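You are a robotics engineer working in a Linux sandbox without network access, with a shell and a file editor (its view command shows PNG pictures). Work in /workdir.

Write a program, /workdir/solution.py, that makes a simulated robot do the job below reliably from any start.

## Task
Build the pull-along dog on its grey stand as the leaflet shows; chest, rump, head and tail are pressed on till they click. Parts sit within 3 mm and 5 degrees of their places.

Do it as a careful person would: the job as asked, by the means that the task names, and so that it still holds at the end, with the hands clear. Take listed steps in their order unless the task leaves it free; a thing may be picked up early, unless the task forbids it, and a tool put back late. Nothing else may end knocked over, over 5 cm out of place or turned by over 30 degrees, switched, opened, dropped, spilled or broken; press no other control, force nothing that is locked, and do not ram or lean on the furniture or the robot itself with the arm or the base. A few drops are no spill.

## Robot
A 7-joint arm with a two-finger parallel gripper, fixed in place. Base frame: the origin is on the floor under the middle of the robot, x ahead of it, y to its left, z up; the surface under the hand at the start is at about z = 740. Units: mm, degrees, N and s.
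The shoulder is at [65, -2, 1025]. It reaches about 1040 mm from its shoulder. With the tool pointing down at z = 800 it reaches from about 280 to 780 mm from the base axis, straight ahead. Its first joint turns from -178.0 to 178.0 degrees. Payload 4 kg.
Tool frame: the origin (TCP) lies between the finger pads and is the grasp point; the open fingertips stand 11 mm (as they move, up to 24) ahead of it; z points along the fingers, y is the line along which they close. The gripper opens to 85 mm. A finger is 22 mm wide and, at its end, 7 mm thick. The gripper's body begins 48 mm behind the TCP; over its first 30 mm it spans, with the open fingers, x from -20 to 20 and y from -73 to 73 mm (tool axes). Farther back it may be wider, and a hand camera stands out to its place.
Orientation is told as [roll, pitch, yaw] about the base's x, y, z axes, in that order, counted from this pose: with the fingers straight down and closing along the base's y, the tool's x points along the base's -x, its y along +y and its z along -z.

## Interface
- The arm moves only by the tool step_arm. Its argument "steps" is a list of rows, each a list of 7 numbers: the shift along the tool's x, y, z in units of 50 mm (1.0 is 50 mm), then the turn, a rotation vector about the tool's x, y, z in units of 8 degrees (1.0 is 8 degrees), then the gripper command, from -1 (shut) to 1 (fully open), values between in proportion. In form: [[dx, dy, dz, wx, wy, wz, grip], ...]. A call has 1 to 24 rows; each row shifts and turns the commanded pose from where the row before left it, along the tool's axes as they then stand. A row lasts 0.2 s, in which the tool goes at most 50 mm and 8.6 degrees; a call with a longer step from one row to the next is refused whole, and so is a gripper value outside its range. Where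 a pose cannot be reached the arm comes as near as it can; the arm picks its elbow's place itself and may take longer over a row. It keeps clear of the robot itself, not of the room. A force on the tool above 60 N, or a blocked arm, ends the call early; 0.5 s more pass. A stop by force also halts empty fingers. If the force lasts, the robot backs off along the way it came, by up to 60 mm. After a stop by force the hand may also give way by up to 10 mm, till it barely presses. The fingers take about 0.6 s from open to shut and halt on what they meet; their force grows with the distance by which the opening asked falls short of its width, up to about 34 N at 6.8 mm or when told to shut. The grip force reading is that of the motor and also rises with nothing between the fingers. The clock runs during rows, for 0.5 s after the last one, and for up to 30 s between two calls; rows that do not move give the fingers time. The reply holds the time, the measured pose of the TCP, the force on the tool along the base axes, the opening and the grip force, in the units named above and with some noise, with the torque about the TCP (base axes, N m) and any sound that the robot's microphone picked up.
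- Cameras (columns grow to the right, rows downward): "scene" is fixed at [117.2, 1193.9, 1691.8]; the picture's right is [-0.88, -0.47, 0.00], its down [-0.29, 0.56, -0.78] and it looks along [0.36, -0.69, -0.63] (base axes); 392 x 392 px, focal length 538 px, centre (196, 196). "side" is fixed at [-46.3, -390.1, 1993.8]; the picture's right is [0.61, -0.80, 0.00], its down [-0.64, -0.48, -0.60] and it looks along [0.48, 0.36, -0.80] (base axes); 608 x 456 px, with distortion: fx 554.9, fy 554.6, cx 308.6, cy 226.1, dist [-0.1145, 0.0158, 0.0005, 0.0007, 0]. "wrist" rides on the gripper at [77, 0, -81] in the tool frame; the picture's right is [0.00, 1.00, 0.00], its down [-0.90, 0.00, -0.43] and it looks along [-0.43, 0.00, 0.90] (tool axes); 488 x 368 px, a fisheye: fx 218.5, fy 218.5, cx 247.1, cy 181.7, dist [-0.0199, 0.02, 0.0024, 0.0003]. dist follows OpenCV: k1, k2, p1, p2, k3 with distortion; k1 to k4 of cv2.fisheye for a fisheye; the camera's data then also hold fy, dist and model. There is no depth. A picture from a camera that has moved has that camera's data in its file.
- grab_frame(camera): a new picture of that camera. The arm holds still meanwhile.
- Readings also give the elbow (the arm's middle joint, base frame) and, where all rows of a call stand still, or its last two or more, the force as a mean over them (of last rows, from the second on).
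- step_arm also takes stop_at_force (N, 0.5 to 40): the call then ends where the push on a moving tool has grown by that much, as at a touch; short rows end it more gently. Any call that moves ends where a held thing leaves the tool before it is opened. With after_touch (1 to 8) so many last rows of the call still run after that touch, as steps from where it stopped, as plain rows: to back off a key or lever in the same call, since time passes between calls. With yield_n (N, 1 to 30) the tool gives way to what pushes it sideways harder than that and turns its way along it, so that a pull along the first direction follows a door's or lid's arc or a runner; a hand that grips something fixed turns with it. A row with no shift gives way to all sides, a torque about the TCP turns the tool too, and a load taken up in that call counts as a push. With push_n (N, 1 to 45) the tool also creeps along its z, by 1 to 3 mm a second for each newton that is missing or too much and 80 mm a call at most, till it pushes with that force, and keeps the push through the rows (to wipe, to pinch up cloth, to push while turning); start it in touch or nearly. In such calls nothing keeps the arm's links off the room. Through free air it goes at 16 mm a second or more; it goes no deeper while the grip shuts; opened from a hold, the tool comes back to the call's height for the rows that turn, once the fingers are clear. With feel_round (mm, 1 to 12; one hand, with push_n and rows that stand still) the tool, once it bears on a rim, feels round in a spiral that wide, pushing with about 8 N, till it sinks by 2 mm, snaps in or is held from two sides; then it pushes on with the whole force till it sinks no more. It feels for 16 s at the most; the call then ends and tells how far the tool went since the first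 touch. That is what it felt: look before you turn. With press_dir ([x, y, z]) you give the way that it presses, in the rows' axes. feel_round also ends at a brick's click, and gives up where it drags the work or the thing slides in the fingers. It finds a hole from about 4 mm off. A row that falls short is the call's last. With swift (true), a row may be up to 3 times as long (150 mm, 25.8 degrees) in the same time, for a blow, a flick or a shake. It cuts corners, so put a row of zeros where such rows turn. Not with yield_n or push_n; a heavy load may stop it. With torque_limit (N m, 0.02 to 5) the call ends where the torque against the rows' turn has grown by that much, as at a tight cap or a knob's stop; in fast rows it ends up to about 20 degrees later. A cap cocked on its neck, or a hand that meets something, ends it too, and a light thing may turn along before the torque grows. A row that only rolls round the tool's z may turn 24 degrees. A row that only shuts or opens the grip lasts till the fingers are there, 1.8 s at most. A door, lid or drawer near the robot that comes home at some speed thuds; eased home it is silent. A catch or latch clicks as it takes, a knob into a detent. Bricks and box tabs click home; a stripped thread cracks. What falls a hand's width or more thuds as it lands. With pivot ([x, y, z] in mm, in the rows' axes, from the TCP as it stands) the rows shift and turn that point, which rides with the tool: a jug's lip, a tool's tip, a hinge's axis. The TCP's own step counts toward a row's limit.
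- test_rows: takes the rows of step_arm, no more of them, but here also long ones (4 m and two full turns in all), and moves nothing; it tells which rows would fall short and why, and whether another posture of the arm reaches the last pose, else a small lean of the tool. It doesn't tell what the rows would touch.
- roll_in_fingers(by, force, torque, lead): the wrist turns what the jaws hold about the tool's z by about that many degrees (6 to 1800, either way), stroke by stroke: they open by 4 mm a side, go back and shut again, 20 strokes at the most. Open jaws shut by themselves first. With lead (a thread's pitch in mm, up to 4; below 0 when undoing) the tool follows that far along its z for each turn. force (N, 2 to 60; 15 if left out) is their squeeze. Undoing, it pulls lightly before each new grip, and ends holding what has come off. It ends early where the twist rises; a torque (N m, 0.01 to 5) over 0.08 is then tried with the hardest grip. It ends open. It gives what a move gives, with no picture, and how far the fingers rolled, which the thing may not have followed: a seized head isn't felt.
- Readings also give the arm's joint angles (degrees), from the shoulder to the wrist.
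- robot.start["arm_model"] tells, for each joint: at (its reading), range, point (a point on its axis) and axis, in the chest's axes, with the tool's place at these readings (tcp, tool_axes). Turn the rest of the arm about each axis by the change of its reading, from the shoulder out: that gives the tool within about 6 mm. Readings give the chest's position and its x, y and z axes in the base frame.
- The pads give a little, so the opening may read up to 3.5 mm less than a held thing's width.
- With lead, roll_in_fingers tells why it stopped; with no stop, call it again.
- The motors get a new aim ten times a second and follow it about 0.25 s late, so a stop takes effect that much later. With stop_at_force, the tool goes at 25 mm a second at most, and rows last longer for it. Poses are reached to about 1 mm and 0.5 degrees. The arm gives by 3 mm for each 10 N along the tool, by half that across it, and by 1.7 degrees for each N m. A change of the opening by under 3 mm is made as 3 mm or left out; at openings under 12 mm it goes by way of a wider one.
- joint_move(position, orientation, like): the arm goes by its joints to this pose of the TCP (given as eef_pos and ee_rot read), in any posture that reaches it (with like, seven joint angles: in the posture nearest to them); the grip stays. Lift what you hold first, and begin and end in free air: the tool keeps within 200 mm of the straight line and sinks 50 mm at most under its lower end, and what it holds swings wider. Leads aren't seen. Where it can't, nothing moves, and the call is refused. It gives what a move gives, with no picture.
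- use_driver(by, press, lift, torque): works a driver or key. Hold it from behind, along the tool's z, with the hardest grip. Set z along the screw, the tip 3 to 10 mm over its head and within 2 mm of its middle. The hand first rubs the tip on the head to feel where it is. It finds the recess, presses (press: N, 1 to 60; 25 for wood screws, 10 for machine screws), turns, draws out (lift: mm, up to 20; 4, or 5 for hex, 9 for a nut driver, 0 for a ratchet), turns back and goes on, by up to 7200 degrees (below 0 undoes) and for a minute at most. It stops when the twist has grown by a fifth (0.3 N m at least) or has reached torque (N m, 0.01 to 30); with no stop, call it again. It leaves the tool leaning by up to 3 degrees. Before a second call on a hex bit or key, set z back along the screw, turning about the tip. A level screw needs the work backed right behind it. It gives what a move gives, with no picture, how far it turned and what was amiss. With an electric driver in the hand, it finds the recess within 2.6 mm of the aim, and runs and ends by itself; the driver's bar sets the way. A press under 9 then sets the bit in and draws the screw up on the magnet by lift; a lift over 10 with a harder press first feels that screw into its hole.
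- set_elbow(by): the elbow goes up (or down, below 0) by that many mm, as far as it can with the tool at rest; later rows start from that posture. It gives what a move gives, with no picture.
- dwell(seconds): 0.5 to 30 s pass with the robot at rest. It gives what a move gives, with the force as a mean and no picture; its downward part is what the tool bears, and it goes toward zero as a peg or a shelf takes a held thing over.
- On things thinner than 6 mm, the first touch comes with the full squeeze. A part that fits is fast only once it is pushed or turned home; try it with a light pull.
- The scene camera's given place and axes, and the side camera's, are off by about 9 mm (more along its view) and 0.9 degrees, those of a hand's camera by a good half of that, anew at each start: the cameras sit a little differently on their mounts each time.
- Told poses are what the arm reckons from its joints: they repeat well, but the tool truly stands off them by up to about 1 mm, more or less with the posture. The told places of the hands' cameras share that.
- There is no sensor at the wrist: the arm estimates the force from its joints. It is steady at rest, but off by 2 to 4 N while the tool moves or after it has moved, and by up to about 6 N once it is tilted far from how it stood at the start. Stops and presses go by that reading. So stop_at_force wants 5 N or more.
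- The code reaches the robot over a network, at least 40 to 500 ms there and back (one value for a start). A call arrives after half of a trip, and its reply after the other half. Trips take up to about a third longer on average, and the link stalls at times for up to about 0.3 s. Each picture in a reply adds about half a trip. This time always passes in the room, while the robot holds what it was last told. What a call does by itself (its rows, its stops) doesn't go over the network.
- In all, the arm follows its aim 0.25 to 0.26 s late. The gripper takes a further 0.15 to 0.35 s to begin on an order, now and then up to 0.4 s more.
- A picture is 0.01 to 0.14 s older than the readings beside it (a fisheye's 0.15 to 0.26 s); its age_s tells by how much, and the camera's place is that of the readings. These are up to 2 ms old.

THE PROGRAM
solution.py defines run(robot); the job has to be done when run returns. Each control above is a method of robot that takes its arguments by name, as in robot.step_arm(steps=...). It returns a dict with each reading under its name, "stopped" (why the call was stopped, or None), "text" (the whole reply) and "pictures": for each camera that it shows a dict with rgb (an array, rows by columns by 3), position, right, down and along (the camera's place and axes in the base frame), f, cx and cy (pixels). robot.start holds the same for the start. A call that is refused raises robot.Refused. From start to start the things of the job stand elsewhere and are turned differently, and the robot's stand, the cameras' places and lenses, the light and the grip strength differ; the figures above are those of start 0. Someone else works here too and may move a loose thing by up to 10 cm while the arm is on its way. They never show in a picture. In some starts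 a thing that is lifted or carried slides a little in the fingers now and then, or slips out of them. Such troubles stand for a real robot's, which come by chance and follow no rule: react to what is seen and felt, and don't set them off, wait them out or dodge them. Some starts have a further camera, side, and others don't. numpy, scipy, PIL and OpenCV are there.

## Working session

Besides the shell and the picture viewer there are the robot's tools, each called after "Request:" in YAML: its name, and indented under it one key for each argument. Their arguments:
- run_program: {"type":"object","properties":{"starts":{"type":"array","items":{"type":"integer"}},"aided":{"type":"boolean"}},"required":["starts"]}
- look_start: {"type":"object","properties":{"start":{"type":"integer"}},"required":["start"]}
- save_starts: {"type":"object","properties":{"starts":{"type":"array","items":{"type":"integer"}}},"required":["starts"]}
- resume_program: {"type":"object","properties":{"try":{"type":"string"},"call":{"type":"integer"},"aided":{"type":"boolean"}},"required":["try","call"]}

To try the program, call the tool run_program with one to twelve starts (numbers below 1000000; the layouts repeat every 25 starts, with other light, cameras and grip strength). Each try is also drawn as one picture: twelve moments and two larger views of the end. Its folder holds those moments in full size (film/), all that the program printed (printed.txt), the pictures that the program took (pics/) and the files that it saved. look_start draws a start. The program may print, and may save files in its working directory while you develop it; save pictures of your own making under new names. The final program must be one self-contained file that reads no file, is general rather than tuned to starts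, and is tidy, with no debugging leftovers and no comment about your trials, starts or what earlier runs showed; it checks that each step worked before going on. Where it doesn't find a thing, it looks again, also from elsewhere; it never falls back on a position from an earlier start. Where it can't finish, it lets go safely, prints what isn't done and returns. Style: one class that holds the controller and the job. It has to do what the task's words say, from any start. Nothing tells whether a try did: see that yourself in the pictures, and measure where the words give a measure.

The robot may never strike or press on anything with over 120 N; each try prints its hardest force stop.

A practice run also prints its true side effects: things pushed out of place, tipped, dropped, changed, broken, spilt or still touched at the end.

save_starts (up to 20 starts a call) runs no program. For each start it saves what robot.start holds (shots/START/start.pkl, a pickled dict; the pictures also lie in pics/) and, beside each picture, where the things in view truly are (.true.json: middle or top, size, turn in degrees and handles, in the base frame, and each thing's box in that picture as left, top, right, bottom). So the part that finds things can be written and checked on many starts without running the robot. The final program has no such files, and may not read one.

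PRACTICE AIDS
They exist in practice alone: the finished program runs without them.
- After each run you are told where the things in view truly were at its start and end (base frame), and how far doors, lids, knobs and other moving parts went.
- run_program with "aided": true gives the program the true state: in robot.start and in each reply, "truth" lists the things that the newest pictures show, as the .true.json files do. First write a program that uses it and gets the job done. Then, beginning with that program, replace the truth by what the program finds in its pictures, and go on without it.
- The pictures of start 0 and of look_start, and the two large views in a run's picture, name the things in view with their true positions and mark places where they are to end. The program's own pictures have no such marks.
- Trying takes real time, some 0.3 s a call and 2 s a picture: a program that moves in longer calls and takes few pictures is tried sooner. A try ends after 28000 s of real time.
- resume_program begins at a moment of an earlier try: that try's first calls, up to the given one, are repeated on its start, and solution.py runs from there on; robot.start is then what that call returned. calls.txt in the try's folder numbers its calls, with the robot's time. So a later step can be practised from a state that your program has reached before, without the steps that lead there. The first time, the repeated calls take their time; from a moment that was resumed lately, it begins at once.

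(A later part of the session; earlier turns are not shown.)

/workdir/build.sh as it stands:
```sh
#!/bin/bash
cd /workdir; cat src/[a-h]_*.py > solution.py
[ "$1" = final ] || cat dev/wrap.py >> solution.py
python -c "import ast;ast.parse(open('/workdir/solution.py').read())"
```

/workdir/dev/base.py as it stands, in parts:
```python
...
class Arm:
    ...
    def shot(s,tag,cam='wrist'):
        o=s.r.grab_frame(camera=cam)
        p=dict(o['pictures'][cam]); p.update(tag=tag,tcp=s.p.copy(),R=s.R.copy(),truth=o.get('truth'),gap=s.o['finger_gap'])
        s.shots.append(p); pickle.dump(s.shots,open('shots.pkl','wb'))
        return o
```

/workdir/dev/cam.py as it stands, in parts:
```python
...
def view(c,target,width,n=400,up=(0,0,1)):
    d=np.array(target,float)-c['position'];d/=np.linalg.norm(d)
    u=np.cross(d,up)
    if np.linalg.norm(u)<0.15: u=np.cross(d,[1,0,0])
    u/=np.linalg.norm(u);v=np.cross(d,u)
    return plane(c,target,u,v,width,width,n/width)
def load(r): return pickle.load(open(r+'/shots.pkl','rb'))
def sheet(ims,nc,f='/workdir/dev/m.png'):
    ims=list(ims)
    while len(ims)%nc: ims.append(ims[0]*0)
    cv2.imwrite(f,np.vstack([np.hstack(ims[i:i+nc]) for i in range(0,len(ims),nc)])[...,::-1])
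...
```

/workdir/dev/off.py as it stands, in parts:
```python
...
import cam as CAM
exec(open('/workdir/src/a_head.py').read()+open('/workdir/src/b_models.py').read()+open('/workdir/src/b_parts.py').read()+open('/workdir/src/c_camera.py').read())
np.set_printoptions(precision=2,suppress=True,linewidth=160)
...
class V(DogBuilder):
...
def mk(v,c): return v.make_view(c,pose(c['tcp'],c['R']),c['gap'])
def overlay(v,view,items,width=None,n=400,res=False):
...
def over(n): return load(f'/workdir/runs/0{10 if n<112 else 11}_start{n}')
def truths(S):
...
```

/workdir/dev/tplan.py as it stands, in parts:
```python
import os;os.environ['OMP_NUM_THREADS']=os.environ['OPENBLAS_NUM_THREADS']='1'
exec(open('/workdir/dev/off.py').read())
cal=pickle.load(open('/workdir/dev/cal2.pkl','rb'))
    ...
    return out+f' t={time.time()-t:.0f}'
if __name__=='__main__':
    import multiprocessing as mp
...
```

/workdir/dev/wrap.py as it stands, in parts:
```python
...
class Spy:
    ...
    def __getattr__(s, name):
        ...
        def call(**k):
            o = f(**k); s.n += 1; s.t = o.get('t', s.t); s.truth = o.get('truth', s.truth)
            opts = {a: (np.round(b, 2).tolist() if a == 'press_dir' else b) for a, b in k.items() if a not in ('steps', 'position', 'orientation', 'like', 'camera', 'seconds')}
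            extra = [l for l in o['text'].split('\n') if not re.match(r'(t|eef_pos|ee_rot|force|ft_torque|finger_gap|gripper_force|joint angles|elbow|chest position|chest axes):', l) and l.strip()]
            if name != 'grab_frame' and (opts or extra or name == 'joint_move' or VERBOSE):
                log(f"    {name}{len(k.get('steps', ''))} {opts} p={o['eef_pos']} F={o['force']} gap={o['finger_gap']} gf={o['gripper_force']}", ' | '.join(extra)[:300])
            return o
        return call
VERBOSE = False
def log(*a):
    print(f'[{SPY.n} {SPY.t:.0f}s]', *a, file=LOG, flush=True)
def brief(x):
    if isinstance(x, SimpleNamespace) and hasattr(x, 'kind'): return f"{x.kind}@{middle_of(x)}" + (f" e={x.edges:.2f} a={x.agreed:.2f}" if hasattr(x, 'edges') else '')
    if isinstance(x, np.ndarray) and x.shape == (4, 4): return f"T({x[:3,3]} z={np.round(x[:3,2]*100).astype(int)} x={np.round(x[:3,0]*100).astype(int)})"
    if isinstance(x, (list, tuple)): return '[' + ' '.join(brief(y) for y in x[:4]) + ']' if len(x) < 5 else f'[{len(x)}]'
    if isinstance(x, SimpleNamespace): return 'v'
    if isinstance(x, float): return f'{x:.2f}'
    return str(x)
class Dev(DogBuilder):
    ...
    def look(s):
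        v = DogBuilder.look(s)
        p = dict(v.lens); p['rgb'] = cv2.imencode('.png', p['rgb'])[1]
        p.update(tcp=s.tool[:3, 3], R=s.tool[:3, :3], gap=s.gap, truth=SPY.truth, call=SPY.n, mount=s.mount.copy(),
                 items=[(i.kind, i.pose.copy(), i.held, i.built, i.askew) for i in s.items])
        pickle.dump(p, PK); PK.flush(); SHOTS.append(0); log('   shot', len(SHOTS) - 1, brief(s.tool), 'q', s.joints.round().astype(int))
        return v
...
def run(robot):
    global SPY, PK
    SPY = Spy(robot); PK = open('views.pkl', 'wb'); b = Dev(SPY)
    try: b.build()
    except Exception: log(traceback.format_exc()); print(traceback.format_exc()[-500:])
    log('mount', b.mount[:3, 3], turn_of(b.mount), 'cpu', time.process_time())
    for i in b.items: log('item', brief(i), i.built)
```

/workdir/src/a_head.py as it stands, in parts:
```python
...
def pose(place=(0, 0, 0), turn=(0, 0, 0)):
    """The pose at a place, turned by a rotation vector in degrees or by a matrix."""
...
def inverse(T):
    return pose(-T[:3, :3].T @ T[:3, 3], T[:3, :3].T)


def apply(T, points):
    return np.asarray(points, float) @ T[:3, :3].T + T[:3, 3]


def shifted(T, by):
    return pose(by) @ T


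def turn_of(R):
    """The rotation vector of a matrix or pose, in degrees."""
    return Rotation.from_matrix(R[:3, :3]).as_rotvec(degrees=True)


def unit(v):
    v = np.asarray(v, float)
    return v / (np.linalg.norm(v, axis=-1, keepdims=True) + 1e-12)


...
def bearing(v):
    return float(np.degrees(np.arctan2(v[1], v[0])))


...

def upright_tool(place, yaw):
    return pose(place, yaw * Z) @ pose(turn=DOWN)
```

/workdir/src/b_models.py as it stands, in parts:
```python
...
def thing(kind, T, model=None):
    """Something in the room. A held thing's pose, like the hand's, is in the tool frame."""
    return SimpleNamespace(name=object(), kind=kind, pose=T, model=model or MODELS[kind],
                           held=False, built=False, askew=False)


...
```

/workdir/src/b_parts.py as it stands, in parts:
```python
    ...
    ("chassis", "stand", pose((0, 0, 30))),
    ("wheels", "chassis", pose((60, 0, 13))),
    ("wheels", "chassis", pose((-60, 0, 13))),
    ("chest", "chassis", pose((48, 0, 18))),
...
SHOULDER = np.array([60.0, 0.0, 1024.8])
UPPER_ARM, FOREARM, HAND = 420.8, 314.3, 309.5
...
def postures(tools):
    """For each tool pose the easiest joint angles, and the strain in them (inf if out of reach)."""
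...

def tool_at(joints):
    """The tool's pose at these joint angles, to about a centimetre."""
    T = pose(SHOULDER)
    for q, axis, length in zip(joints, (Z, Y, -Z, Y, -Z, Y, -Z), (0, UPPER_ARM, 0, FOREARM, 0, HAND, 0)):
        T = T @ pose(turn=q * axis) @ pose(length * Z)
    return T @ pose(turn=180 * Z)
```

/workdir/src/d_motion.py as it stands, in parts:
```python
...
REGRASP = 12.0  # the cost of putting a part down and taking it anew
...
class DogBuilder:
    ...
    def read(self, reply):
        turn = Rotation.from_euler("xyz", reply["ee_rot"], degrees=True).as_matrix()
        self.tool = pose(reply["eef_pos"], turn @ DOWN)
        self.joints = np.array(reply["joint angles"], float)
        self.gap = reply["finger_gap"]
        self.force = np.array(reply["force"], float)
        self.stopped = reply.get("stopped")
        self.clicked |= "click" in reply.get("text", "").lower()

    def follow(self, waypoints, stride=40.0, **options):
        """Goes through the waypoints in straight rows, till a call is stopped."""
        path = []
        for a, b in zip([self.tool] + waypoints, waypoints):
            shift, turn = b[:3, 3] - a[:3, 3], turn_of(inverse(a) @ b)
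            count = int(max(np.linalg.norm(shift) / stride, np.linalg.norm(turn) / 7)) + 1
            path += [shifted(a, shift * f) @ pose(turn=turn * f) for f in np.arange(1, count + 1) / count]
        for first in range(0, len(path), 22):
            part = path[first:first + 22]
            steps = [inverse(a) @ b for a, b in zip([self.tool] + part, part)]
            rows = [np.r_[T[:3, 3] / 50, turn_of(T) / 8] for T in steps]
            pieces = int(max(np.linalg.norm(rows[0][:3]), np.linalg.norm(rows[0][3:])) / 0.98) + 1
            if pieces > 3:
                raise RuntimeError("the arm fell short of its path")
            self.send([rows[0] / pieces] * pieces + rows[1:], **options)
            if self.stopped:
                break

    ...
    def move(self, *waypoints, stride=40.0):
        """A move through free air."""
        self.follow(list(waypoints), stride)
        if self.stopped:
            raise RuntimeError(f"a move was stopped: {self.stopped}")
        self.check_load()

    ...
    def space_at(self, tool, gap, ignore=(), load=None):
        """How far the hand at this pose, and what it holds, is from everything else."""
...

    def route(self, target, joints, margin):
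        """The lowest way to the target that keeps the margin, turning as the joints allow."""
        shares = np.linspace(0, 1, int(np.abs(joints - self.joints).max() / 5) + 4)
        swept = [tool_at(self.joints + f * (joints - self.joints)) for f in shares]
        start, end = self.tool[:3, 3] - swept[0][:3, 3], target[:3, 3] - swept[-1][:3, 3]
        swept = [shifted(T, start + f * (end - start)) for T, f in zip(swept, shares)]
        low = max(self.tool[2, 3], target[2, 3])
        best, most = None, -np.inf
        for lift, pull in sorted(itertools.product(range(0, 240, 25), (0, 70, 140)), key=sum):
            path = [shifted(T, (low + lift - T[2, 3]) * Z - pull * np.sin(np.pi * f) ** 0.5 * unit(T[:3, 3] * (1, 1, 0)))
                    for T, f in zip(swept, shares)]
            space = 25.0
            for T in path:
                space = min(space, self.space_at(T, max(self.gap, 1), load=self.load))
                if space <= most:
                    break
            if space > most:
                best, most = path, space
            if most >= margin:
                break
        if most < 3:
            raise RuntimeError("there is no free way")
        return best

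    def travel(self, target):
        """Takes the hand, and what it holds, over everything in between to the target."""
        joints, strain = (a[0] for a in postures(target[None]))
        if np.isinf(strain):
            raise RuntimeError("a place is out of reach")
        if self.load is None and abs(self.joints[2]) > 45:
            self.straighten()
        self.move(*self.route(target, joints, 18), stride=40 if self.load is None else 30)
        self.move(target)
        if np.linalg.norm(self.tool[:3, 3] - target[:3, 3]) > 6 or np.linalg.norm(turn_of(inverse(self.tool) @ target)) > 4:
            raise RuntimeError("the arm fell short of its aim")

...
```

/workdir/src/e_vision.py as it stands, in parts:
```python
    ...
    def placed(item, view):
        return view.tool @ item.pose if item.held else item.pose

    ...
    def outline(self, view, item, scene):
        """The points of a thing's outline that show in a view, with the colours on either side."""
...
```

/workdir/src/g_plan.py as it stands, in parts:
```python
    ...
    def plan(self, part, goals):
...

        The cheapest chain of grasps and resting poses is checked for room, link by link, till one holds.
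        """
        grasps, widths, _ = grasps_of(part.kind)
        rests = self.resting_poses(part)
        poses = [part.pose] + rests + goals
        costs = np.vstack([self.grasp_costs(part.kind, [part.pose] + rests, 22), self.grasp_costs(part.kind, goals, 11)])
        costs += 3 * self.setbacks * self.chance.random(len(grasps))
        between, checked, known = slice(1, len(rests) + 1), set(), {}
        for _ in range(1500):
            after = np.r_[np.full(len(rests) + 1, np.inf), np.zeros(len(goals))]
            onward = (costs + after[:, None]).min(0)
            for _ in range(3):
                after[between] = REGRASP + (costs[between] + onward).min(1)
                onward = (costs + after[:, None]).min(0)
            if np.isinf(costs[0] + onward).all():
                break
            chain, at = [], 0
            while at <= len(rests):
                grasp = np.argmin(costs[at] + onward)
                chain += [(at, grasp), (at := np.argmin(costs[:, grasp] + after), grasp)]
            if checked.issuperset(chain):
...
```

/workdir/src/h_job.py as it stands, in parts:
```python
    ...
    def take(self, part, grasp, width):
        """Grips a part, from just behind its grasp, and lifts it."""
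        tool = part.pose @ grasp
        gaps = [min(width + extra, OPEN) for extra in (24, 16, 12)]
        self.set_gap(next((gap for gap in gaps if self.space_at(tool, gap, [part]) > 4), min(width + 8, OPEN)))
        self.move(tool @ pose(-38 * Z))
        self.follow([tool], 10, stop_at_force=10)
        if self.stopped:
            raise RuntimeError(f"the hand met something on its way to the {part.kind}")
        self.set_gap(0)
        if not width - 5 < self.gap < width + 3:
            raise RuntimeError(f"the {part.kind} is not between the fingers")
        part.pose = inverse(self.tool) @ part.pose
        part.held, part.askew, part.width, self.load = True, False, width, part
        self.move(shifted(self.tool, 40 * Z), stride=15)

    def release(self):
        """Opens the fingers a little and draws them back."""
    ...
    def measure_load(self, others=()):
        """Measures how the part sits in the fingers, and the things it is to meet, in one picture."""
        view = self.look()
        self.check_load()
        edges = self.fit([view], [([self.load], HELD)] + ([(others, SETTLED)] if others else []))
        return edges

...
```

View /workdir/runs/012_start109/film.png

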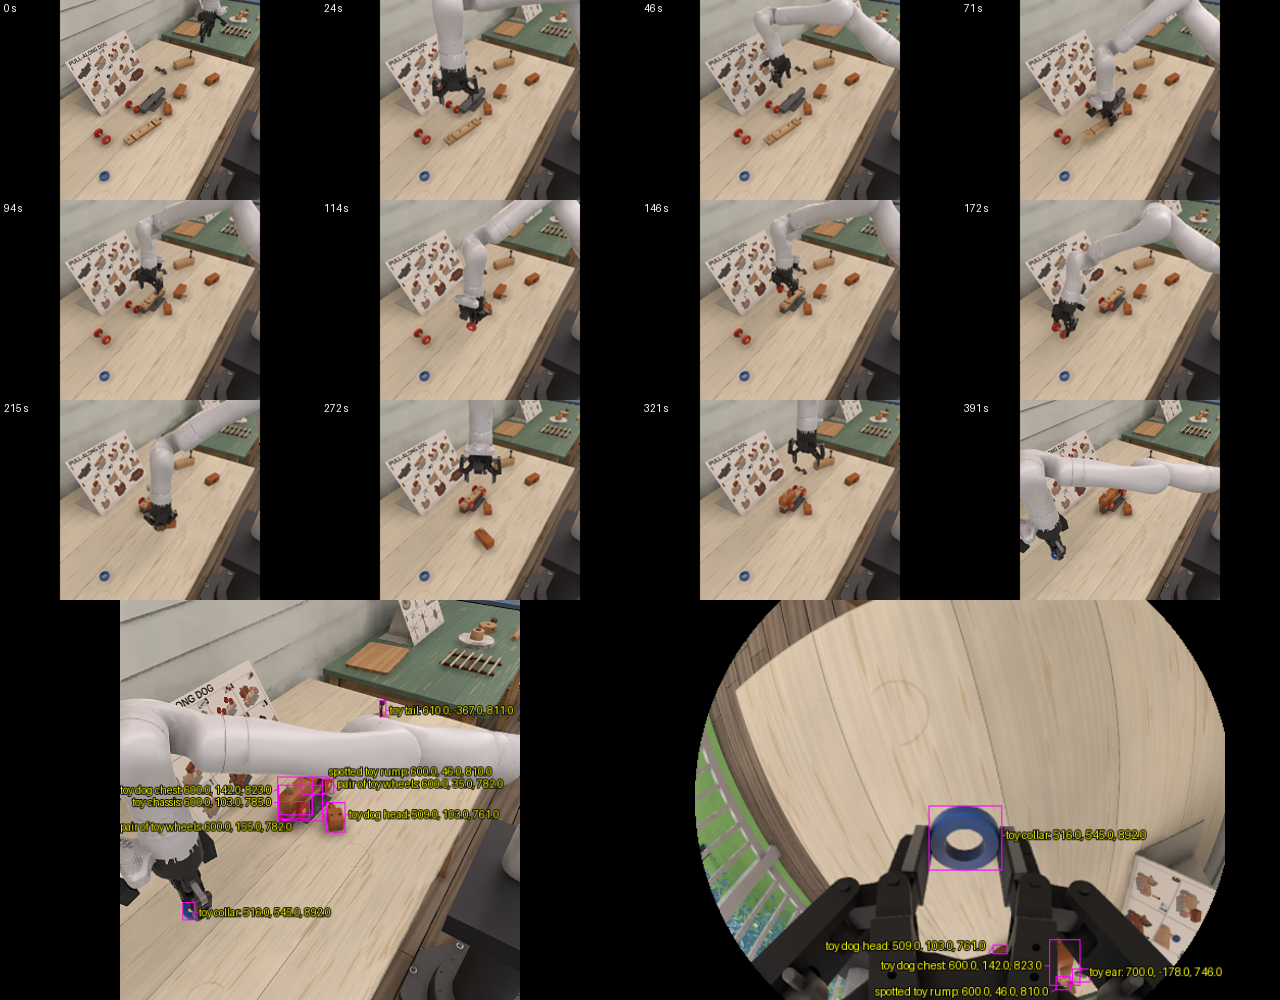

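```bash
cd /workdir; python - <<'E'
import re
s=open('dev/wrap.py').read()
s=s.replace("chest position|chest axes):'","chest position|chest axes|mean force|joints allow a turn about the tool.s z of):'")
s=s.replace("""if name != 'grab_frame' and (opts or extra or name == 'joint_move' or VERBOSE):""","""if name != 'grab_frame' and (opts and list(opts) != ['stop_at_force'] or extra or VERBOSE):""")
s=s.replace("' | '.join(extra)[:300])","' | '.join(extra).replace('the force on the tool changed by as much as was asked; the commanded pose now lies on the row', 'TOUCH').replace(\"'s line, as far along as the tool got\", '')[:400])")
s=s.replace("log('   shot', len(SHOTS) - 1, brief(s.tool), 'q', s.joints.round().astype(int))","log('   shot', len(SHOTS) - 1, 'q', s.joints.round().astype(int))")
open('dev/wrap.py','w').write(s)
E
sed -n 116,219p runs/012_start109/log.txt | grep -v -E "step_arm[0-9]+ \{\}|dwell" | sed 's/joints allow a turn about the tool.s z of: [^]]*]//' | cut -c1-200; grep -o "heard.*" runs/012_start109/log.txt
```

```text
[92 148s]    shot 15 T([600.5 154.5 814.2] z=[   2    0 -100] x=[  -1 -100    0]) q [ 29  48  23  81 -20  54 -92]
[92 148s]   measure_load [chassis@[599.9 103.7 785.2] e=0.88 a=0.91] -> [0.64 0.95] 0.3s
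[95 150s]    shot 16 T([599.4 156.7 804. ] z=[   2   -2 -100] x=[  -1 -100    2]) q [ 30  49  23  82 -20  52 -92]
[95 150s]   measure_load [chassis@[599.9 104.2 785.2] e=0.88 a=0.91] -> [0.60 0.93] 0.2s
[96 152s]     step_arm5 {'stop_at_force': 8} p=[599.9, 157.5, 787.6] F=[-1.8, -1.1, 4.7] gap=69.8 gf=32.2 
[96 152s]    short [0.3 0.3 0.8]
[96 152s] release
[101 158s]    shot 17 T([598.5 157.3 841.4] z=[   2    1 -100] x=[   0 -100   -1]) q [ 29  45  23  80 -20  57 -92]
[101 158s]    seat [-0.2 -0.2  0.7] [ 1.1  1.7 -0.1] [0.7 0.9]
[101 158s] fetch wheels [24]
[101 158s]   plan wheels@[650.1 420.  761. ] e=0.70 a=0.82 [24] -> [T([-2.2  0.   3.9] z=[ 50   0 -87] x=[-87   0 -50]) 70.00 T([599.8  34.7 782.9] z=[-1 50 87] x=[  0  87 -50]) True] 0.1s
[106 164s]    shot 18 T([644.9 390.5 812.7] z=[  8  50 -87] x=[-13 -86 -50]) q [ 26  56   6  68 -44  48 -94]
[106 164s]   reidentify [v] wheels@[649.7 420.7 761.9] e=0.76 a=0.87 -> wheels@[649.7 420.7 761.9] e=0.76 a=0.87 0.3s
[106 164s] take wheels@[649.7 420.7 761.9] e=0.76 a=0.87 T([-2.2  0.   3.9] z=[ 50   0 -87] x=[-87   0 -50]) 70.00
[109 169s]     step_arm4 {'stop_at_force': 10} p=[649.3, 418.2, 764.9] F=[-1.3, -0.4, 0.9] gap=84.6 gf=0.0 
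[111 172s] insert chassis@[599.8 103.9 784.9] e=0.88 a=0.91 T([-60.   0.  13.] z=[50  0 87] x=[ 87   0 -50])
[116 180s]    shot 19 T([599.8  33.6 813.7] z=[   0    0 -100] x=[   0 -100    0]) q [ 16  46  21  85 -19  52 -79]
[116 180s]   measure_load [chassis@[599.8 104.6 784.6] e=0.88 a=0.91] -> [0.59 0.84] 0.2s
[119 183s]    shot 20 T([599.5  34.6 803.4] z=[   1   -1 -100] x=[   0 -100    1]) q [ 16  47  21  86 -19  51 -79]
[119 183s]   measure_load [chassis@[600.  104.7 784.7] e=0.88 a=0.91] -> [0.54 0.80] 0.3s
[120 185s]     step_arm5 {'stop_at_force': 8} p=[600.5, 34.7, 787.0] F=[-1.4, -0.9, 5.4] gap=69.8 gf=32.2 
[120 185s]    short [ 0.5 -0.3  0.9]
[120 185s] release
[125 191s]    shot 21 T([600.1  35.7 839.4] z=[   1   -1 -100] x=[   0 -100    1]) q [ 17  44  22  84 -18  55 -80]
[125 191s]    seat [-0.9 -0.1  1.5] [0.7 1.7 1.1] [0.6 0.8]
[125 191s] fetch chest [T([600.  143.2 787.4] z=[ -1   0 100] x=[  0 100   0])]
[125 191s]   plan chest@[499.8 -49.4 760.1] e=0.65 a=0.86 [T([600.  143.2 787.4] z=[ -1   0 100] x=[  0 100   0])] -> [T([ 20.  -17.5  57. ] z=[  0 100   0] x=[   0    0 -100]) 13.80 T([437.  252.8 76
[130 200s]    shot 22 T([476.3 -31.8 833.2] z=[   0    0 -100] x=[99 10  0]) q [ -8  31  -4 109   3  40   7]
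[130 200s]   reidentify [v] chest@[500.4 -48.7 759.4] e=0.69 a=0.91 -> chest@[500.4 -48.7 759.4] e=0.69 a=0.91 0.5s
[130 200s] take chest@[500.4 -48.7 759.4] e=0.69 a=0.91 T([ 20.  -17.5  57. ] z=[  0 100   0] x=[   0    0 -100]) 13.80
[133 206s]     step_arm4 {'stop_at_force': 10} p=[476.9, -30.5, 776.9] F=[-0.9, -2.1, 1.2] gap=37.4 gf=0.0 
[135 209s] put_down T([437.  252.8 760. ] z=[-64  77   0] x=[77 64  0])
[140 218s]    shot 23 T([415.9 309.3 807.9] z=[   0    0 -100] x=[ 64 -77  -1]) q [ 46  39   9 100  -9  42 -83]
[140 218s]   measure_load -> [0.66] 0.2s
[142 220s]     step_arm3 {'stop_at_force': 6} p=[417.2, 308.7, 778.3] F=[-1.3, -0.7, -1.1] gap=14.0 gf=32.9 
[142 220s] release
[145 225s]   plan chest@[414.5 279.6 760. ] e=0.69 a=0.91 [T([600.  143.2 787.4] z=[ -1   0 100] x=[  0 100   0])] -> [T([ 20.  -12.4  69.4] z=[  0  71 -71] x=[ 0 71 71]) 13.80 T([414.5 279.6 740. ] z
[151 238s]    shot 24 T([382.8 348.2 811.7] z=[ 45 -54 -71] x=[-46  54 -71]) q [ 61  56 -17  84  50  80  29]
[151 238s]   reidentify [v] chest@[416.9 276.3 760.2] e=0.86 a=0.87 -> chest@[416.9 276.3 760.2] e=0.86 a=0.87 0.5s
[151 238s] take chest@[416.9 276.3 760.2] e=0.86 a=0.87 T([ 20.  -12.4  69.4] z=[  0  71 -71] x=[ 0 71 71]) 13.80
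[154 244s]     step_arm4 {'stop_at_force': 10} p=[410.1, 315.3, 772.6] F=[-3.1, -0.2, 0.1] gap=38.2 gf=0.2 
[156 247s] put_down T([414.5 279.6 740. ] z=[  0   0 100] x=[ 94 -34   0])
[161 256s]    shot 25 T([428.6 261.3 838.8] z=[ 25  66 -71] x=[24 67 70]) q [-23  47 -48 134  23 -14  40]
[161 256s]   measure_load -> [0.75] 0.2s
[163 258s]     step_arm3 {'stop_at_force': 6} p=[429.3, 262.4, 810.8] F=[-1.3, -2.3, 0.8] gap=14.0 gf=33.0 
[163 258s] release
[166 263s]   plan chest@[414.5 279.6 775. ] e=0.86 a=0.87 [T([600.  143.2 787.4] z=[ -1   0 100] x=[  0 100   0])] -> [T([20.   0.  74.5] z=[   0    0 -100] x=[-100    0    0]) 13.80 T([600.  143.2 78
heard: snap
heard: snap | stopped in row 3: it sank and bears again, or is held from two sides; the commanded pose is now the measured one
```

```bash
cd /workdir; cat > dev/show.py <<'E'
# python dev/show.py RUN shot[:kind[:width]] ...   -> dev/m.png ; outlines of the things as believed at the NEXT shot (or at this one with ^)
exec(open('/workdir/dev/off.py').read())
import glob
def shots(run):
    d=glob.glob(f'/workdir/runs/{run}*')[0];f=open(d+'/views.pkl','rb');S=[]
    while True:
        try: c=pickle.load(f)
        except EOFError: return S
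        c['rgb']=cv2.imdecode(c['rgb'],1);S.append(c)
def state(c,after=False):
    v=V();v.mount=c['mount'].copy()
    for k,T,h,b,a in c['after' if after and 'after' in c else 'items']:
        it=thing(k,T.copy());it.held,it.built,it.askew=h,b,a;v.items.append(it)
        if h: v.load=it
    v.tool=pose(c['tcp'],c['R']);v.gap=c['gap']
    return v
def full(v,view,n=520,lines=True):
    im=cv2.resize(view.lens['rgb'],None,fx=n/368,fy=n/368,interpolation=cv2.INTER_CUBIC);s=n/368
    for it in v.items if lines else []:
        for p in v.outline(view,it,v.items+[view.hand]).pixels: cv2.circle(im,(int((p[0]+.5)*s*16-8),int((p[1]+.5)*s*16-8)),10,(0,255,0),-1,cv2.LINE_AA,4)
    return im
def tile(ims,cols,name='/workdir/dev/m.png'):
    h=max(i.shape[0] for i in ims);w=max(i.shape[1] for i in ims);cols=min(cols,len(ims));rows=-(-len(ims)//cols);o=np.zeros((h*rows,w*cols,3),np.uint8)
    for k,i in enumerate(ims): o[k//cols*h:k//cols*h+i.shape[0],k%cols*w:k%cols*w+i.shape[1]]=i
    cv2.imwrite(name,o[...,::-1])
if __name__=='__main__':
    S=shots(sys.argv[1]);ims=[]
    for a in sys.argv[2:]:
        p=a.split(':');c=S[int(p[0].rstrip('^r'))];v=state(c,'^' not in p[0]);view=mk(v,c)
        if len(p)>1:
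            its=[i for i in v.items if i.kind in p[1].split(',')]
            if p[1]=='held': its=[i for i in v.items if i.held]
            its=[min([i for i in its if i.kind==k],key=lambda i:np.linalg.norm(apply(v.placed(i,view),np.zeros(3))-c['tcp'])) for k in {i.kind for i in its}]
            im=overlay(v,view,its,float(p[2]) if len(p)>2 else None)
        else: im=full(v,view,400,'r' not in p[0])
        im=np.ascontiguousarray(im);cv2.putText(im,a,(4,14),0,.5,(255,255,0));ims.append(im)
    tile(ims,3 if len(ims)!=4 else 2)
E
python - <<'E'
s=open('/workdir/dev/wrap.py').read()
s=s.replace("pickle.dump(p, PK); PK.flush(); SHOTS.append(0)","flush(s); PEND.append(p); SHOTS.append(0)")
s=s.replace("VERBOSE = False","""VERBOSE = False; PEND = []; BUILDER = []
def flush(s):
    while PEND:
        p = PEND.pop(); p['after'] = [(i.kind, i.pose.copy(), i.held, i.built, i.askew) for i in s.items]; pickle.dump(p, PK); PK.flush()""")
s=s.replace("            o = f(**k); s.n += 1","            if BUILDER: flush(BUILDER[0])\n            o = f(**k); s.n += 1")
s=s.replace("b = Dev(SPY)\n","b = Dev(SPY); BUILDER.append(b)\n")
s=s.replace("    log('mount'","    flush(b); log('mount'")
s=s.replace("log(traceback.format_exc()); print(traceback.format_exc()[-500:])","log(traceback.format_exc()[-700:]); print(traceback.format_exc()[-200:])")
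open('/workdir/dev/wrap.py','w').write(s)
E
python dev/show.py 012 30^:rump 31^:rump 32^:rump 33^:rump 16^:wheels 28^:chest
```

```text
(no output)
```

View /workdir/dev/m.png

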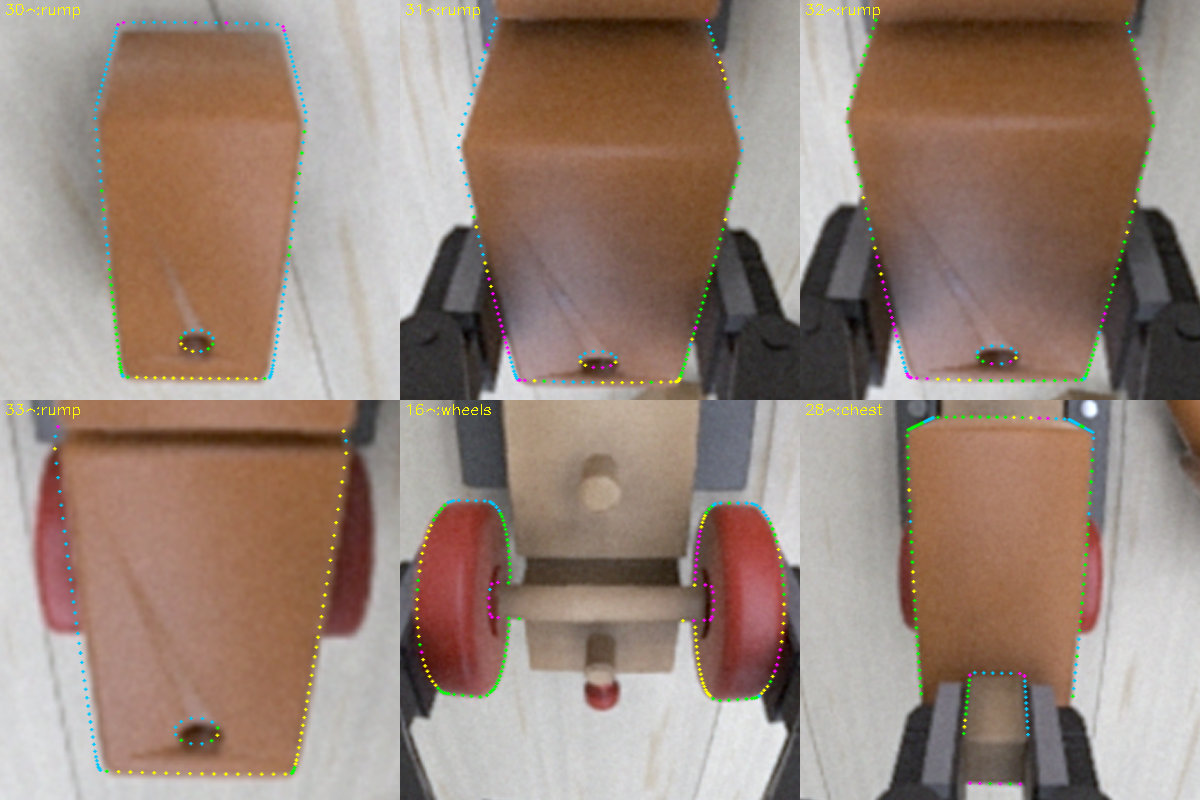

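```bash
cd /workdir
python - <<'E'
import re
def sub(f,a,b,n=1):
    s=open(f).read(); assert a in s,(f,a); open(f,'w').write(s.replace(a,b) if n==0 else s.replace(a,b,n))
sub('src/b_parts.py','pose((60, 0, 13))','pose((60, 0, 12))')
sub('src/b_parts.py','pose((-60, 0, 13))','pose((-60, 0, 12))')
sub('src/b_parts.py','def tool_at(joints):','''def within_reach(tool):
    """The pose, drawn in or out so that the elbow is neither stretched nor folded."""
    wrist = tool[:3, 3] - HAND * tool[:3, 2] - SHOULDER
    out = np.hypot(*wrist[:2])
    limits = np.sqrt(np.maximum(np.array([300.0, 712.0]) ** 2 - wrist[2] ** 2, 0))
    return shifted(tool, unit(wrist * (1, 1, 0)) * (np.clip(out, *limits) - out))


def tool_at(joints):''')
sub('src/a_head.py','def upright_tool','''def between(a, b, share):
    return shifted(a, share * (b - a)[:3, 3]) @ pose(turn=share * turn_of(inverse(a) @ b))


def upright_tool''')
s=open('src/d_motion.py').read()
a=s.index('    def route(');b=s.index('    def travel(')
s=s[:a]+'''    def route(self, target, joints, margin):
        """The lowest way to the target that keeps the margin, turning as the joints allow."""
        def space(tool):
            return self.space_at(tool, max(self.gap, 1), load=self.load)

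        shares = np.linspace(0, 1, int(np.abs(joints - self.joints).max() / 5) + 4)
        swept = [tool_at(self.joints + f * (joints - self.joints)) for f in shares]
        start, end = self.tool[:3, 3] - swept[0][:3, 3], target[:3, 3] - swept[-1][:3, 3]
        swept = [shifted(T, start + f * (end - start)) for T, f in zip(swept, shares)]
        low = max(self.tool[2, 3], target[2, 3])
        leaving, arriving = min(space(self.tool) - 2, margin), min(space(target) - 2, margin)
        best, most = None, 4.0 - margin
        for lift, pull in sorted(itertools.product(range(0, 240, 25), (0, 70, 140)), key=sum):
            inward = [pull * np.sin(np.pi * f) ** 0.5 * unit(T[:3, 3] * (1, 1, 0)) for T, f in zip(swept, shares)]
            path = [within_reach(shifted(T, (low + lift - T[2, 3]) * Z - by)) for T, by in zip(swept, inward)]
            checks = [(T, margin) for T in path]
            checks += [(between(a, b, f), wanted) for f in (0.25, 0.5, 0.75)
                       for a, b, wanted in ((self.tool, path[0], leaving), (path[-1], target, arriving))]
            spare = 0.0 if np.isfinite(postures(np.array(path))[1]).all() else -6.0
            for T, wanted in checks:
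                if spare > most:
                    spare = min(spare, (space(T) - wanted) * margin / max(wanted, 4))
            if spare > most:
                best, most = path, spare
            if most >= 0:
                break
        if best is None:
            raise RuntimeError("there is no free way")
        return best

'''+s[b:]
s=s.replace('"click" in reply.get("text", "").lower()','any(sound in reply.get("text", "").partition("heard:")[2].split("\\n")[0] for sound in ("snap", "click"))')
s=s.replace('''            shift, turn = b[:3, 3] - a[:3, 3], turn_of(inverse(a) @ b)
            count = int(max(np.linalg.norm(shift) / stride, np.linalg.norm(turn) / 7)) + 1
            path += [shifted(a, shift * f) @ pose(turn=turn * f) for f in np.arange(1, count + 1) / count]
''','''            count = int(max(np.linalg.norm((b - a)[:3, 3]) / stride, np.linalg.norm(turn_of(inverse(a) @ b)) / 7)) + 1
            path += [between(a, b, (i + 1) / count) for i in range(count)]
''')
open('src/d_motion.py','w').write(s)
sub('src/g_plan.py','between, checked, known','resting_rows, checked, known')
sub('src/g_plan.py','after[between] = REGRASP + (costs[between]','after[resting_rows] = REGRASP + (costs[resting_rows]')
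sub('src/h_job.py','''        self.move(shifted(self.tool, 40 * Z), stride=15)
''','''        self.move(shifted(self.tool, 40 * Z), stride=15)
        self.measure_load()
''')
E
./build.sh; cat > /tmp/far.py <<'E'
exec(open('/workdir/dev/off.py').read())
for n in range(100,124):
    for t in truths(over(n)):
        c=np.array(t['centre']);r=np.hypot(c[0]-60,c[1])
        if r>730 and ('toy' in t['name']): print(n,t['name'],c,round(r),'yaw rel',round((t['yaw']-bearing(c-(60,0,0))+90)%180-90))
E
python /tmp/far.py
```

```text
100 toy collar [809. 605. 745.] 963 yaw rel -60
101 toy collar [702. 364. 745.] 738 yaw rel 56
103 toy dog head [ 777. -212.  761.] 748 yaw rel -44
104 toy chassis [670. 524. 755.] 804 yaw rel -12
104 toy dog head [ 883. -162.  761.] 839 yaw rel -28
106 toy collar [834. 369. 745.] 857 yaw rel 67
106 toy ear [ 764. -354.  746.] 788 yaw rel -6
107 toy dog head [ 874. -308.  761.] 870 yaw rel -74
110 pair of toy wheels [754. 437. 762.] 820 yaw rel 48
110 toy tail [ 838. -268.  811.] 823 yaw rel -54
111 pair of toy wheels [743. 308. 762.] 749 yaw rel 65
111 toy tail [ 775. -305.  811.] 777 yaw rel 87
112 pair of toy wheels [749. 303. 762.] 753 yaw rel 68
112 toy collar [704. 472. 745.] 798 yaw rel -15
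112 toy ear [ 788. -365.  746.] 814 yaw rel -67
113 toy tail [ 793. -249.  811.] 774 yaw rel -65
114 toy collar [743. 320. 745.] 754 yaw rel 25
114 toy dog chest [ 768. -453.  760.] 841 yaw rel -65
115 spotted toy rump [ 699. -387.  762.] 747 yaw rel -42
115 toy tail [ 790. -367.  811.] 817 yaw rel -57
116 pair of toy wheels [664. 468. 762.] 764 yaw rel 64
117 toy tail [ 693. -388.  811.] 742 yaw rel -83
118 toy collar [755. 548. 745.] 885 yaw rel -62
118 toy ear [ 726. -315.  746.] 737 yaw rel -24
119 toy ear [ 626. -506.  746.] 759 yaw rel -29
119 toy tail [ 759. -506.  811.] 863 yaw rel -57
120 toy ear [ 730. -440.  746.] 802 yaw rel 59
121 pair of toy wheels [671. 405. 762.] 733 yaw rel 77
121 toy collar [799. 368. 745.] 826 yaw rel -51
122 pair of toy wheels [801. 106. 762.] 749 yaw rel 79
122 pair of toy wheels [817. 207. 762.] 785 yaw rel 66
122 toy tail [ 699. -425.  811.] 767 yaw rel 90
123 toy tail [ 716. -352.  811.] 744 yaw rel -71
```

Request:
run_program:
  starts: [109]
  aided: true

```text
start 109: the program ran to its end; ended at 549 s after 342 calls; force stops 0; side effects: pup ear2 is still touched; picture: runs/013_start109/film.png
truly, at the start (base frame, mm): toy chassis middle [521.0, 280.0, 755.0], turned 75.0 degrees; pair of toy wheels middle [656.0, 199.0, 762.0], turned -96.0 degrees; pair of toy wheels middle [649.0, 421.0, 762.0], turned -98.0 degrees; toy collar middle [518.0, 545.0, 745.0], turned 156.0 degrees; toy ear middle [751.0, -184.0, 746.0], turned -101.0 degrees; toy ear middle [700.0, -178.0, 746.0], turned -117.0 degrees; toy dog chest middle [500.0, -48.0, 760.0], turned -83.0 degrees; spotted toy rump middle [405.0, -251.0, 762.0], turned 72.0 degrees; toy dog head middle [509.0, 103.0, 761.0], turned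 131.0 degrees; toy tail middle [610.0, -367.0, 811.0], turned -116.0 degrees; peg block middle [632.0, -322.0, 765.0], turned -116.0 degrees
truly, at the end (base frame, mm): toy chassis middle [600.0, 104.0, 785.0], turned -89.0 degrees; pair of toy wheels middle [600.0, 155.0, 782.0], turned -90.0 degrees; pair of toy wheels middle [602.0, 35.0, 782.0], turned -90.0 degrees; toy collar middle [599.0, 163.0, 837.0], turned 67.0 degrees; toy ear middle [751.0, -184.0, 746.0], turned -101.0 degrees; toy ear middle [584.0, 159.0, 906.0], turned -89.0 degrees; toy dog chest middle [600.0, 143.0, 823.0], turned -89.0 degrees; spotted toy rump middle [601.0, 47.0, 810.0], turned -89.0 degrees; toy dog head middle [599.0, 184.0, 863.0], turned -89.0 degrees; toy tail middle [610.0, -367.0, 811.0], turned -116.0 degrees; pull-along dog leaflet middle [861.0, 117.0, 873.0], turned -88.0 degrees
^^^^^^^^^^^^^^^^^^^^^^^^^^^^^^^^^^^^^^^^^^^^^^^^^^^^^^^^^
  File "solution.py", line 617, in travel
    raise RuntimeError("the arm fell short of its aim")
RuntimeError: the arm fell short of its aim
```

```bash
cd /workdir; grep -n "" runs/013_start109/log.txt | sed -n '/fetch rump/,$p' | cut -d: -f2- | cut -c1-260 | grep -v "^ *\^\|^  File\|^    "; grep -E "short|seat" runs/013_start109/log.txt | head -12
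```

```text
[213 332s] fetch rump [T([600.7  45.8 787.9] z=[  0   0 100] x=[ -1 100   0])]
[213 332s]   plan rump@[ 405.1 -252.8  762.3] e=0.66 a=0.82 [T([600.7  45.8 787.9] z=[  0   0 100] x=[ -1 100   0])] -> [T([ 3.8  0.  42.2] z=[-26   0 -97] x=[ 97   0 -26]) 40.20 T([600.7  45.8 787.9] z=[  0   0 100] x=[ -1 100   0]) True] 0.4s
[214 334s] straighten
[220 346s]    shot 38 q [-40  37  12 100 -24  55 -42]
[220 346s]   reidentify [v] rump@[ 405.5 -250.5  761.4] e=0.81 a=0.94 -> rump@[ 405.5 -250.5  761.4] e=0.81 a=0.94 0.4s
[220 346s] take rump@[ 405.5 -250.5  761.4] e=0.81 a=0.94 T([ 3.8  0.  42.2] z=[-26   0 -97] x=[ 97   0 -26]) 40.20
[227 356s]    shot 39 q [-39  38  11 102 -26  51 -42]
[227 356s]   measure_load -> [0.74] 0.2s
[227 356s] insert chassis@[600.3 103.  785. ] e=0.91 a=0.94 T([-48.   0.  18.] z=[  0   0 100] x=[100   0   0])
[233 371s]    shot 40 q [  0  46 -24  79  34  66  56]
[233 371s]   measure_load [chassis@[600.3 103.  785. ] e=0.91 a=0.94] -> [0.68 0.00] 0.2s
[236 374s]    shot 41 q [  0  47 -24  79  34  65  56]
[236 374s]   measure_load [chassis@[600.3 103.  785. ] e=0.91 a=0.94] -> [0.65 0.00] 0.2s
[237 376s]     step_arm6 {'stop_at_force': 8} p=[601.3, 52.9, 841.6] F=[-0.2, -0.4, -0.5] gap=40.2 gf=32.6 stopped in row 6: TOUCH
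[237 376s]    short [ 0.5  0.5 11.3]
[238 383s]     step_arm3 {'push_n': 10, 'feel_round': 4, 'press_dir': [0.25, -0.0, 0.97]} p=[601.4, 51.3, 829.8] F=[1.2, -1.9, 0.5] gap=40.2 gf=32.8 the tool went since the first touch: [0.7, -0.2, -1.0] | heard: snap | stopped in row 3: it sank and bears agai
[238 383s]    short [ 0.6 -1.1 -0.5]
[238 383s] release
[243 389s]    shot 42 q [  2  45 -24  75  33  71  57]
[243 389s]    seat [-1.5 -0.3 -0.8] [ 0.2 -0.7  0.3] [0.9 0. ]
[243 389s] fetch collar [24]
[243 389s]   plan collar@[518.5 544.3 745. ] e=0.80 a=0.77 [24] -> [T([ 0.   0.  26.9] z=[   0    0 -100] x=[  0 100   0]) 38.00 T([599.5 163.  830.1] z=[ -1   2 100] x=[   1 -100    2]) True] 1.8s
[248 400s]    shot 43 q [ 46  73 -23  23  22  86  35]
[248 400s]   reidentify [v] collar@[517.9 544.3 744.8] e=0.94 a=0.85 -> collar@[517.9 544.3 744.8] e=0.94 a=0.85 0.2s
[248 400s] take collar@[517.9 544.3 744.8] e=0.94 a=0.85 T([ 0.   0.  26.9] z=[   0    0 -100] x=[  0 100   0]) 38.00
[255 409s]    shot 44 q [ 46  74 -25  24  24  84  36]
[255 409s]   measure_load -> [0.68] 0.2s
[255 409s] insert chest@[599.8 142.8 821.4] e=0.90 a=0.95 T([20.  0. 44.] z=[  0   0 100] x=[-100    0    0])
[260 418s]    shot 45 q [ 11  43 -12  72  10  67 -23]
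[260 418s]   measure_load [chest@[599.2 142.7 821.3] e=0.90 a=0.95] -> [0.70 0.59] 0.2s
[263 420s]    shot 46 q [ 10  43 -14  73  11  65 -24]
[263 420s]   measure_load [chest@[598.4 142.7 821.3] e=0.90 a=0.95] -> [0.76 0.59] 0.2s
[266 423s]    shot 47 q [ 10  43 -14  73  11  66 -24]
[266 423s]   measure_load [chest@[598.6 142.8 821.2] e=0.90 a=0.95] -> [0.77 0.58] 0.2s
[267 426s]    short [-0.3 -0.4  1.8]
[267 426s] release
[272 432s]    shot 48 q [ 10  42 -14  72  10  68 -23]
[272 432s]    seat [-0.3 -0.   2.2] [0.8 0.7 0.6] [0.9 0.8]
[272 432s] fetch head [T([598.7 162.5 839.9] z=[ -1   2 100] x=[ -2 100  -2])]
[272 432s]   plan head@[508.7 102.4 761.3] e=0.77 a=0.87 [T([598.7 162.5 839.9] z=[ -1   2 100] x=[ -2 100  -2])] -> [T([ 2.   0.  33.7] z=[   0    0 -100] x=[-100    0    0]) 40.20 T([598.7 162.5 839.9] z=[ -1   2 100] x=[ -2 100  -2]) True] 0.2s
[278 444s]    shot 49 q [-13  43 -44 102  38  51  83]
[278 444s]   reidentify [v] head@[509.4 102.3 761.4] e=0.88 a=0.96 -> head@[509.4 102.3 761.4] e=0.88 a=0.96 0.5s
[278 444s] take head@[509.4 102.3 761.4] e=0.88 a=0.96 T([ 2.   0.  33.7] z=[   0    0 -100] x=[-100    0    0]) 40.20
[285 453s]    shot 50 q [-12  44 -42 103  40  48  82]
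[285 453s]   measure_load -> [0.78] 0.2s
[285 453s] insert chest@[599.3 142.2 821.2] e=0.90 a=0.95 T([20. -0. 54.] z=[  0   0 100] x=[100   0   0])
[290 466s]    shot 51 q [  21   41    7   73   -4   67 -104]
[290 466s]   measure_load [chest@[599.8 143.6 821.3] e=0.90 a=0.95] -> [0.76 0.72] 0.2s
[293 468s]    shot 52 q [  21   42    7   73   -5   66 -103]
[293 468s]   measure_load [chest@[599.6 143.8 821.5] e=0.90 a=0.95] -> [0.74 0.77] 0.2s
[294 470s]     step_arm7 {'stop_at_force': 8} p=[599.8, 167.9, 891.0] F=[-0.1, 0.0, 2.0] gap=40.2 gf=32.9 stopped in row 5: TOUCH
[294 470s]    short [ 0.7 -0.3 16.6]
[295 474s]     step_arm3 {'push_n': 10, 'feel_round': 4, 'press_dir': [-0.0, -0.0, 1.0]} p=[598.3, 167.4, 881.2] F=[0.9, -0.6, 0.3] gap=40.2 gf=32.6 the tool went since the first touch: [-1.3, -0.8, -9.9] | stopped in row 3: it sank and bears again, or is held
[295 474s]    short [-0.8 -0.8  6.8]
[296 477s]     step_arm8 {'push_n': 30, 'press_dir': [-0.0, -0.0, 1.0]} p=[599.8, 167.4, 874.8] F=[-4.5, -3.3, 27.0] gap=40.2 gf=32.4 heard: snap
[296 477s]    short [ 0.7 -0.8  0.4]
[296 477s] release
[301 483s]    shot 53 q [  21   40    8   72   -5   67 -103]
[301 483s]    seat [-0.2 -0.2  1.8] [ 0.5 -1.  -0.1] [0.9 0.7]
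[301 483s] fetch ear [T([589.2 159.3 884. ] z=[  0   0 100] x=[ -1 100   0])]
[301 483s]   plan ear@[ 700.6 -179.3  746. ] e=0.77 a=0.78 [T([589.2 159.3 884. ] z=[  0   0 100] x=[ -1 100   0])] -> [T([ 0.  24.6  8. ] z=[  0 -97 -26] x=[  0 -26  97]) 21.02 T([ 502.1 -168.5  748.2] z=[  0 -88  47] x=[100   0   0]) False] 1.1s
[306 493s]    shot 54 q [-17  51  -5  70   8  46 -17]
[306 493s]   reidentify [v] ear@[ 699.9 -178.1  745.9] e=0.96 a=0.90 -> ear@[ 699.9 -178.1  745.9] e=0.96 a=0.90 0.4s
[306 493s] take ear@[ 699.9 -178.1  745.9] e=0.96 a=0.90 T([ 0.  24.6  8. ] z=[  0 -97 -26] x=[  0 -26  97]) 21.02
[313 503s]    shot 55 q [-16  53  -4  68   8  46 -17]
[313 503s]   measure_load -> [0.75] 0.2s
[313 503s] put_down T([ 502.1 -168.5  748.2] z=[  0 -88  47] x=[100   0   0])
[317 510s]    shot 56 q [  2  40  21 104  -1  35 -75]
[317 510s]   measure_load -> [0.80] 0.1s
[319 512s] release
[322 517s]   plan ear@[ 502.1 -153.5  746.1] e=0.96 a=0.90 [T([589.2 159.3 884. ] z=[  0   0 100] x=[ -1 100   0])] -> [T([ 0.  11.9 25.1] z=[  0 -26 -97] x=[  0 -97  26]) 19.78 T([589.2 159.3 884. ] z=[  0   0 100] x=[ -1 100   0]) True] 0.4s
[327 524s]    shot 57 q [-46  64  -1  62 -30  90 -35]
[327 524s]   reidentify [v] ear@[ 501.6 -153.8  746. ] e=0.79 a=0.74 -> ear@[ 501.7 -153.9  746. ] e=0.82 a=0.74 0.5s
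[327 524s]   review [v] -> False 0.0s
[327 524s]   plan ear@[ 501.7 -153.9  746. ] e=0.82 a=0.74 [T([589.2 159.3 884. ] z=[  0   0 100] x=[ -1 100   0])] -> [T([ 0.  11.9 25.1] z=[  0 -26 -97] x=[  0 -97  26]) 19.78 T([589.2 159.3 884. ] z=[  0   0 100] x=[ -1 100   0]) True] 0.4s
[332 530s]    shot 58 q [-46  65  -1  60 -29  92 -34]
[332 530s]   reidentify [v] ear@[ 502.3 -153.2  745.7] e=0.88 a=0.75 -> ear@[ 502.3 -153.2  745.7] e=0.88 a=0.75 0.3s
[332 530s] take ear@[ 502.3 -153.2  745.7] e=0.88 a=0.75 T([ 0.  11.9 25.1] z=[  0 -26 -97] x=[  0 -97  26]) 19.78
[339 540s]    shot 59 q [-44  61  -2  71 -31  84 -34]
[339 540s]   measure_load -> [0.68] 0.2s
[339 540s] insert head@[599.5 184.  863.1] e=0.88 a=0.96 T([-4.  10.5 42. ] z=[  0   0 100] x=[100   0   0])
[342 549s]  File "solution.py", line 1254, in run
RuntimeError: the arm fell short of its aim

[342 549s] mount [-0.2  1.6  0.7] [-0.3 -0.2 -0.6] cpu 41.075040028
[342 549s] item stand@[600.   94.4 761.4] e=0.74 a=0.86 True
[342 549s] item leaflet@[863.2 116.  872.4] e=0.67 a=0.92 False
[342 549s] item chassis@[600.3 103.  785. ] e=0.91 a=0.94 True
[342 549s] item wheels@[599.3 153.8 783.9] e=0.81 a=0.90 True
[342 549s] item wheels@[601.1  34.6 784.4] e=0.78 a=0.89 True
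[342 549s] item chest@[599.9 143.4 821.6] e=0.90 a=0.95 True
[342 549s] item rump@[601.1  44.  809.1] e=0.81 a=0.94 True
[342 549s] item collar@[598.7 162.7 837.1] e=0.94 a=0.85 True
[342 549s] item head@[599.5 184.  863.1] e=0.88 a=0.96 True
[342 549s] item tail@[ 611.  -368.   810.6] e=0.82 a=0.63 False
[342 549s] item ear@[ 751.4 -184.2  746. ] e=0.76 a=0.77 False
[342 549s] item block@[ 632.5 -323.2  765.2] e=0.82 a=0.92 False
[342 549s] item ear@[-4.5 -0.3 39.9] e=0.88 a=0.75 False
[55 88s]    short [ 0.2  0.1 -0.5]
[60 94s]    seat [-0.1 -0.3 -0.5] [-0.3 -0.   0.1] [0.9 0.9]
[102 158s]    short [ 0.4 -0.   1.6]
[107 164s]    seat [-0.7 -0.4  1.5] [-0.   0.5 -0.5] [0.7 0.9]
[128 193s]    short [0.3 0.3 1.2]
[133 198s]    seat [-1.5 -0.3  2.3] [0.5 1.2 1.5] [0.6 0.9]
[207 323s]    short [0.1 0.  0.2]
[208 325s]    short [ 0.8  1.  -5.3]
[213 332s]    seat [ 0.4 -0.1 -1.7] [-0.2  1.1  0.1] [0.9 0.9]
[237 376s]    short [ 0.5  0.5 11.3]
[238 383s]    short [ 0.6 -1.1 -0.5]
[243 389s]    seat [-1.5 -0.3 -0.8] [ 0.2 -0.7  0.3] [0.9 0. ]
```

```bash
cd /workdir; tail -5 runs/013_start109/calls.txt | cut -c1-400; ls runs/013_start109; python dev/show.py 013 55:ear 57:ear 58:ear 59:ear 53:head 47:collar,chest
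```

```text
338 540.0 s dwell
339 540.2 s grab_frame
340 545.6 s step_arm
341 548.4 s step_arm
342 549.3 s step_arm
calls.txt
film
film.png
log.txt
pics
printed.txt
solution.py
views.pkl
```

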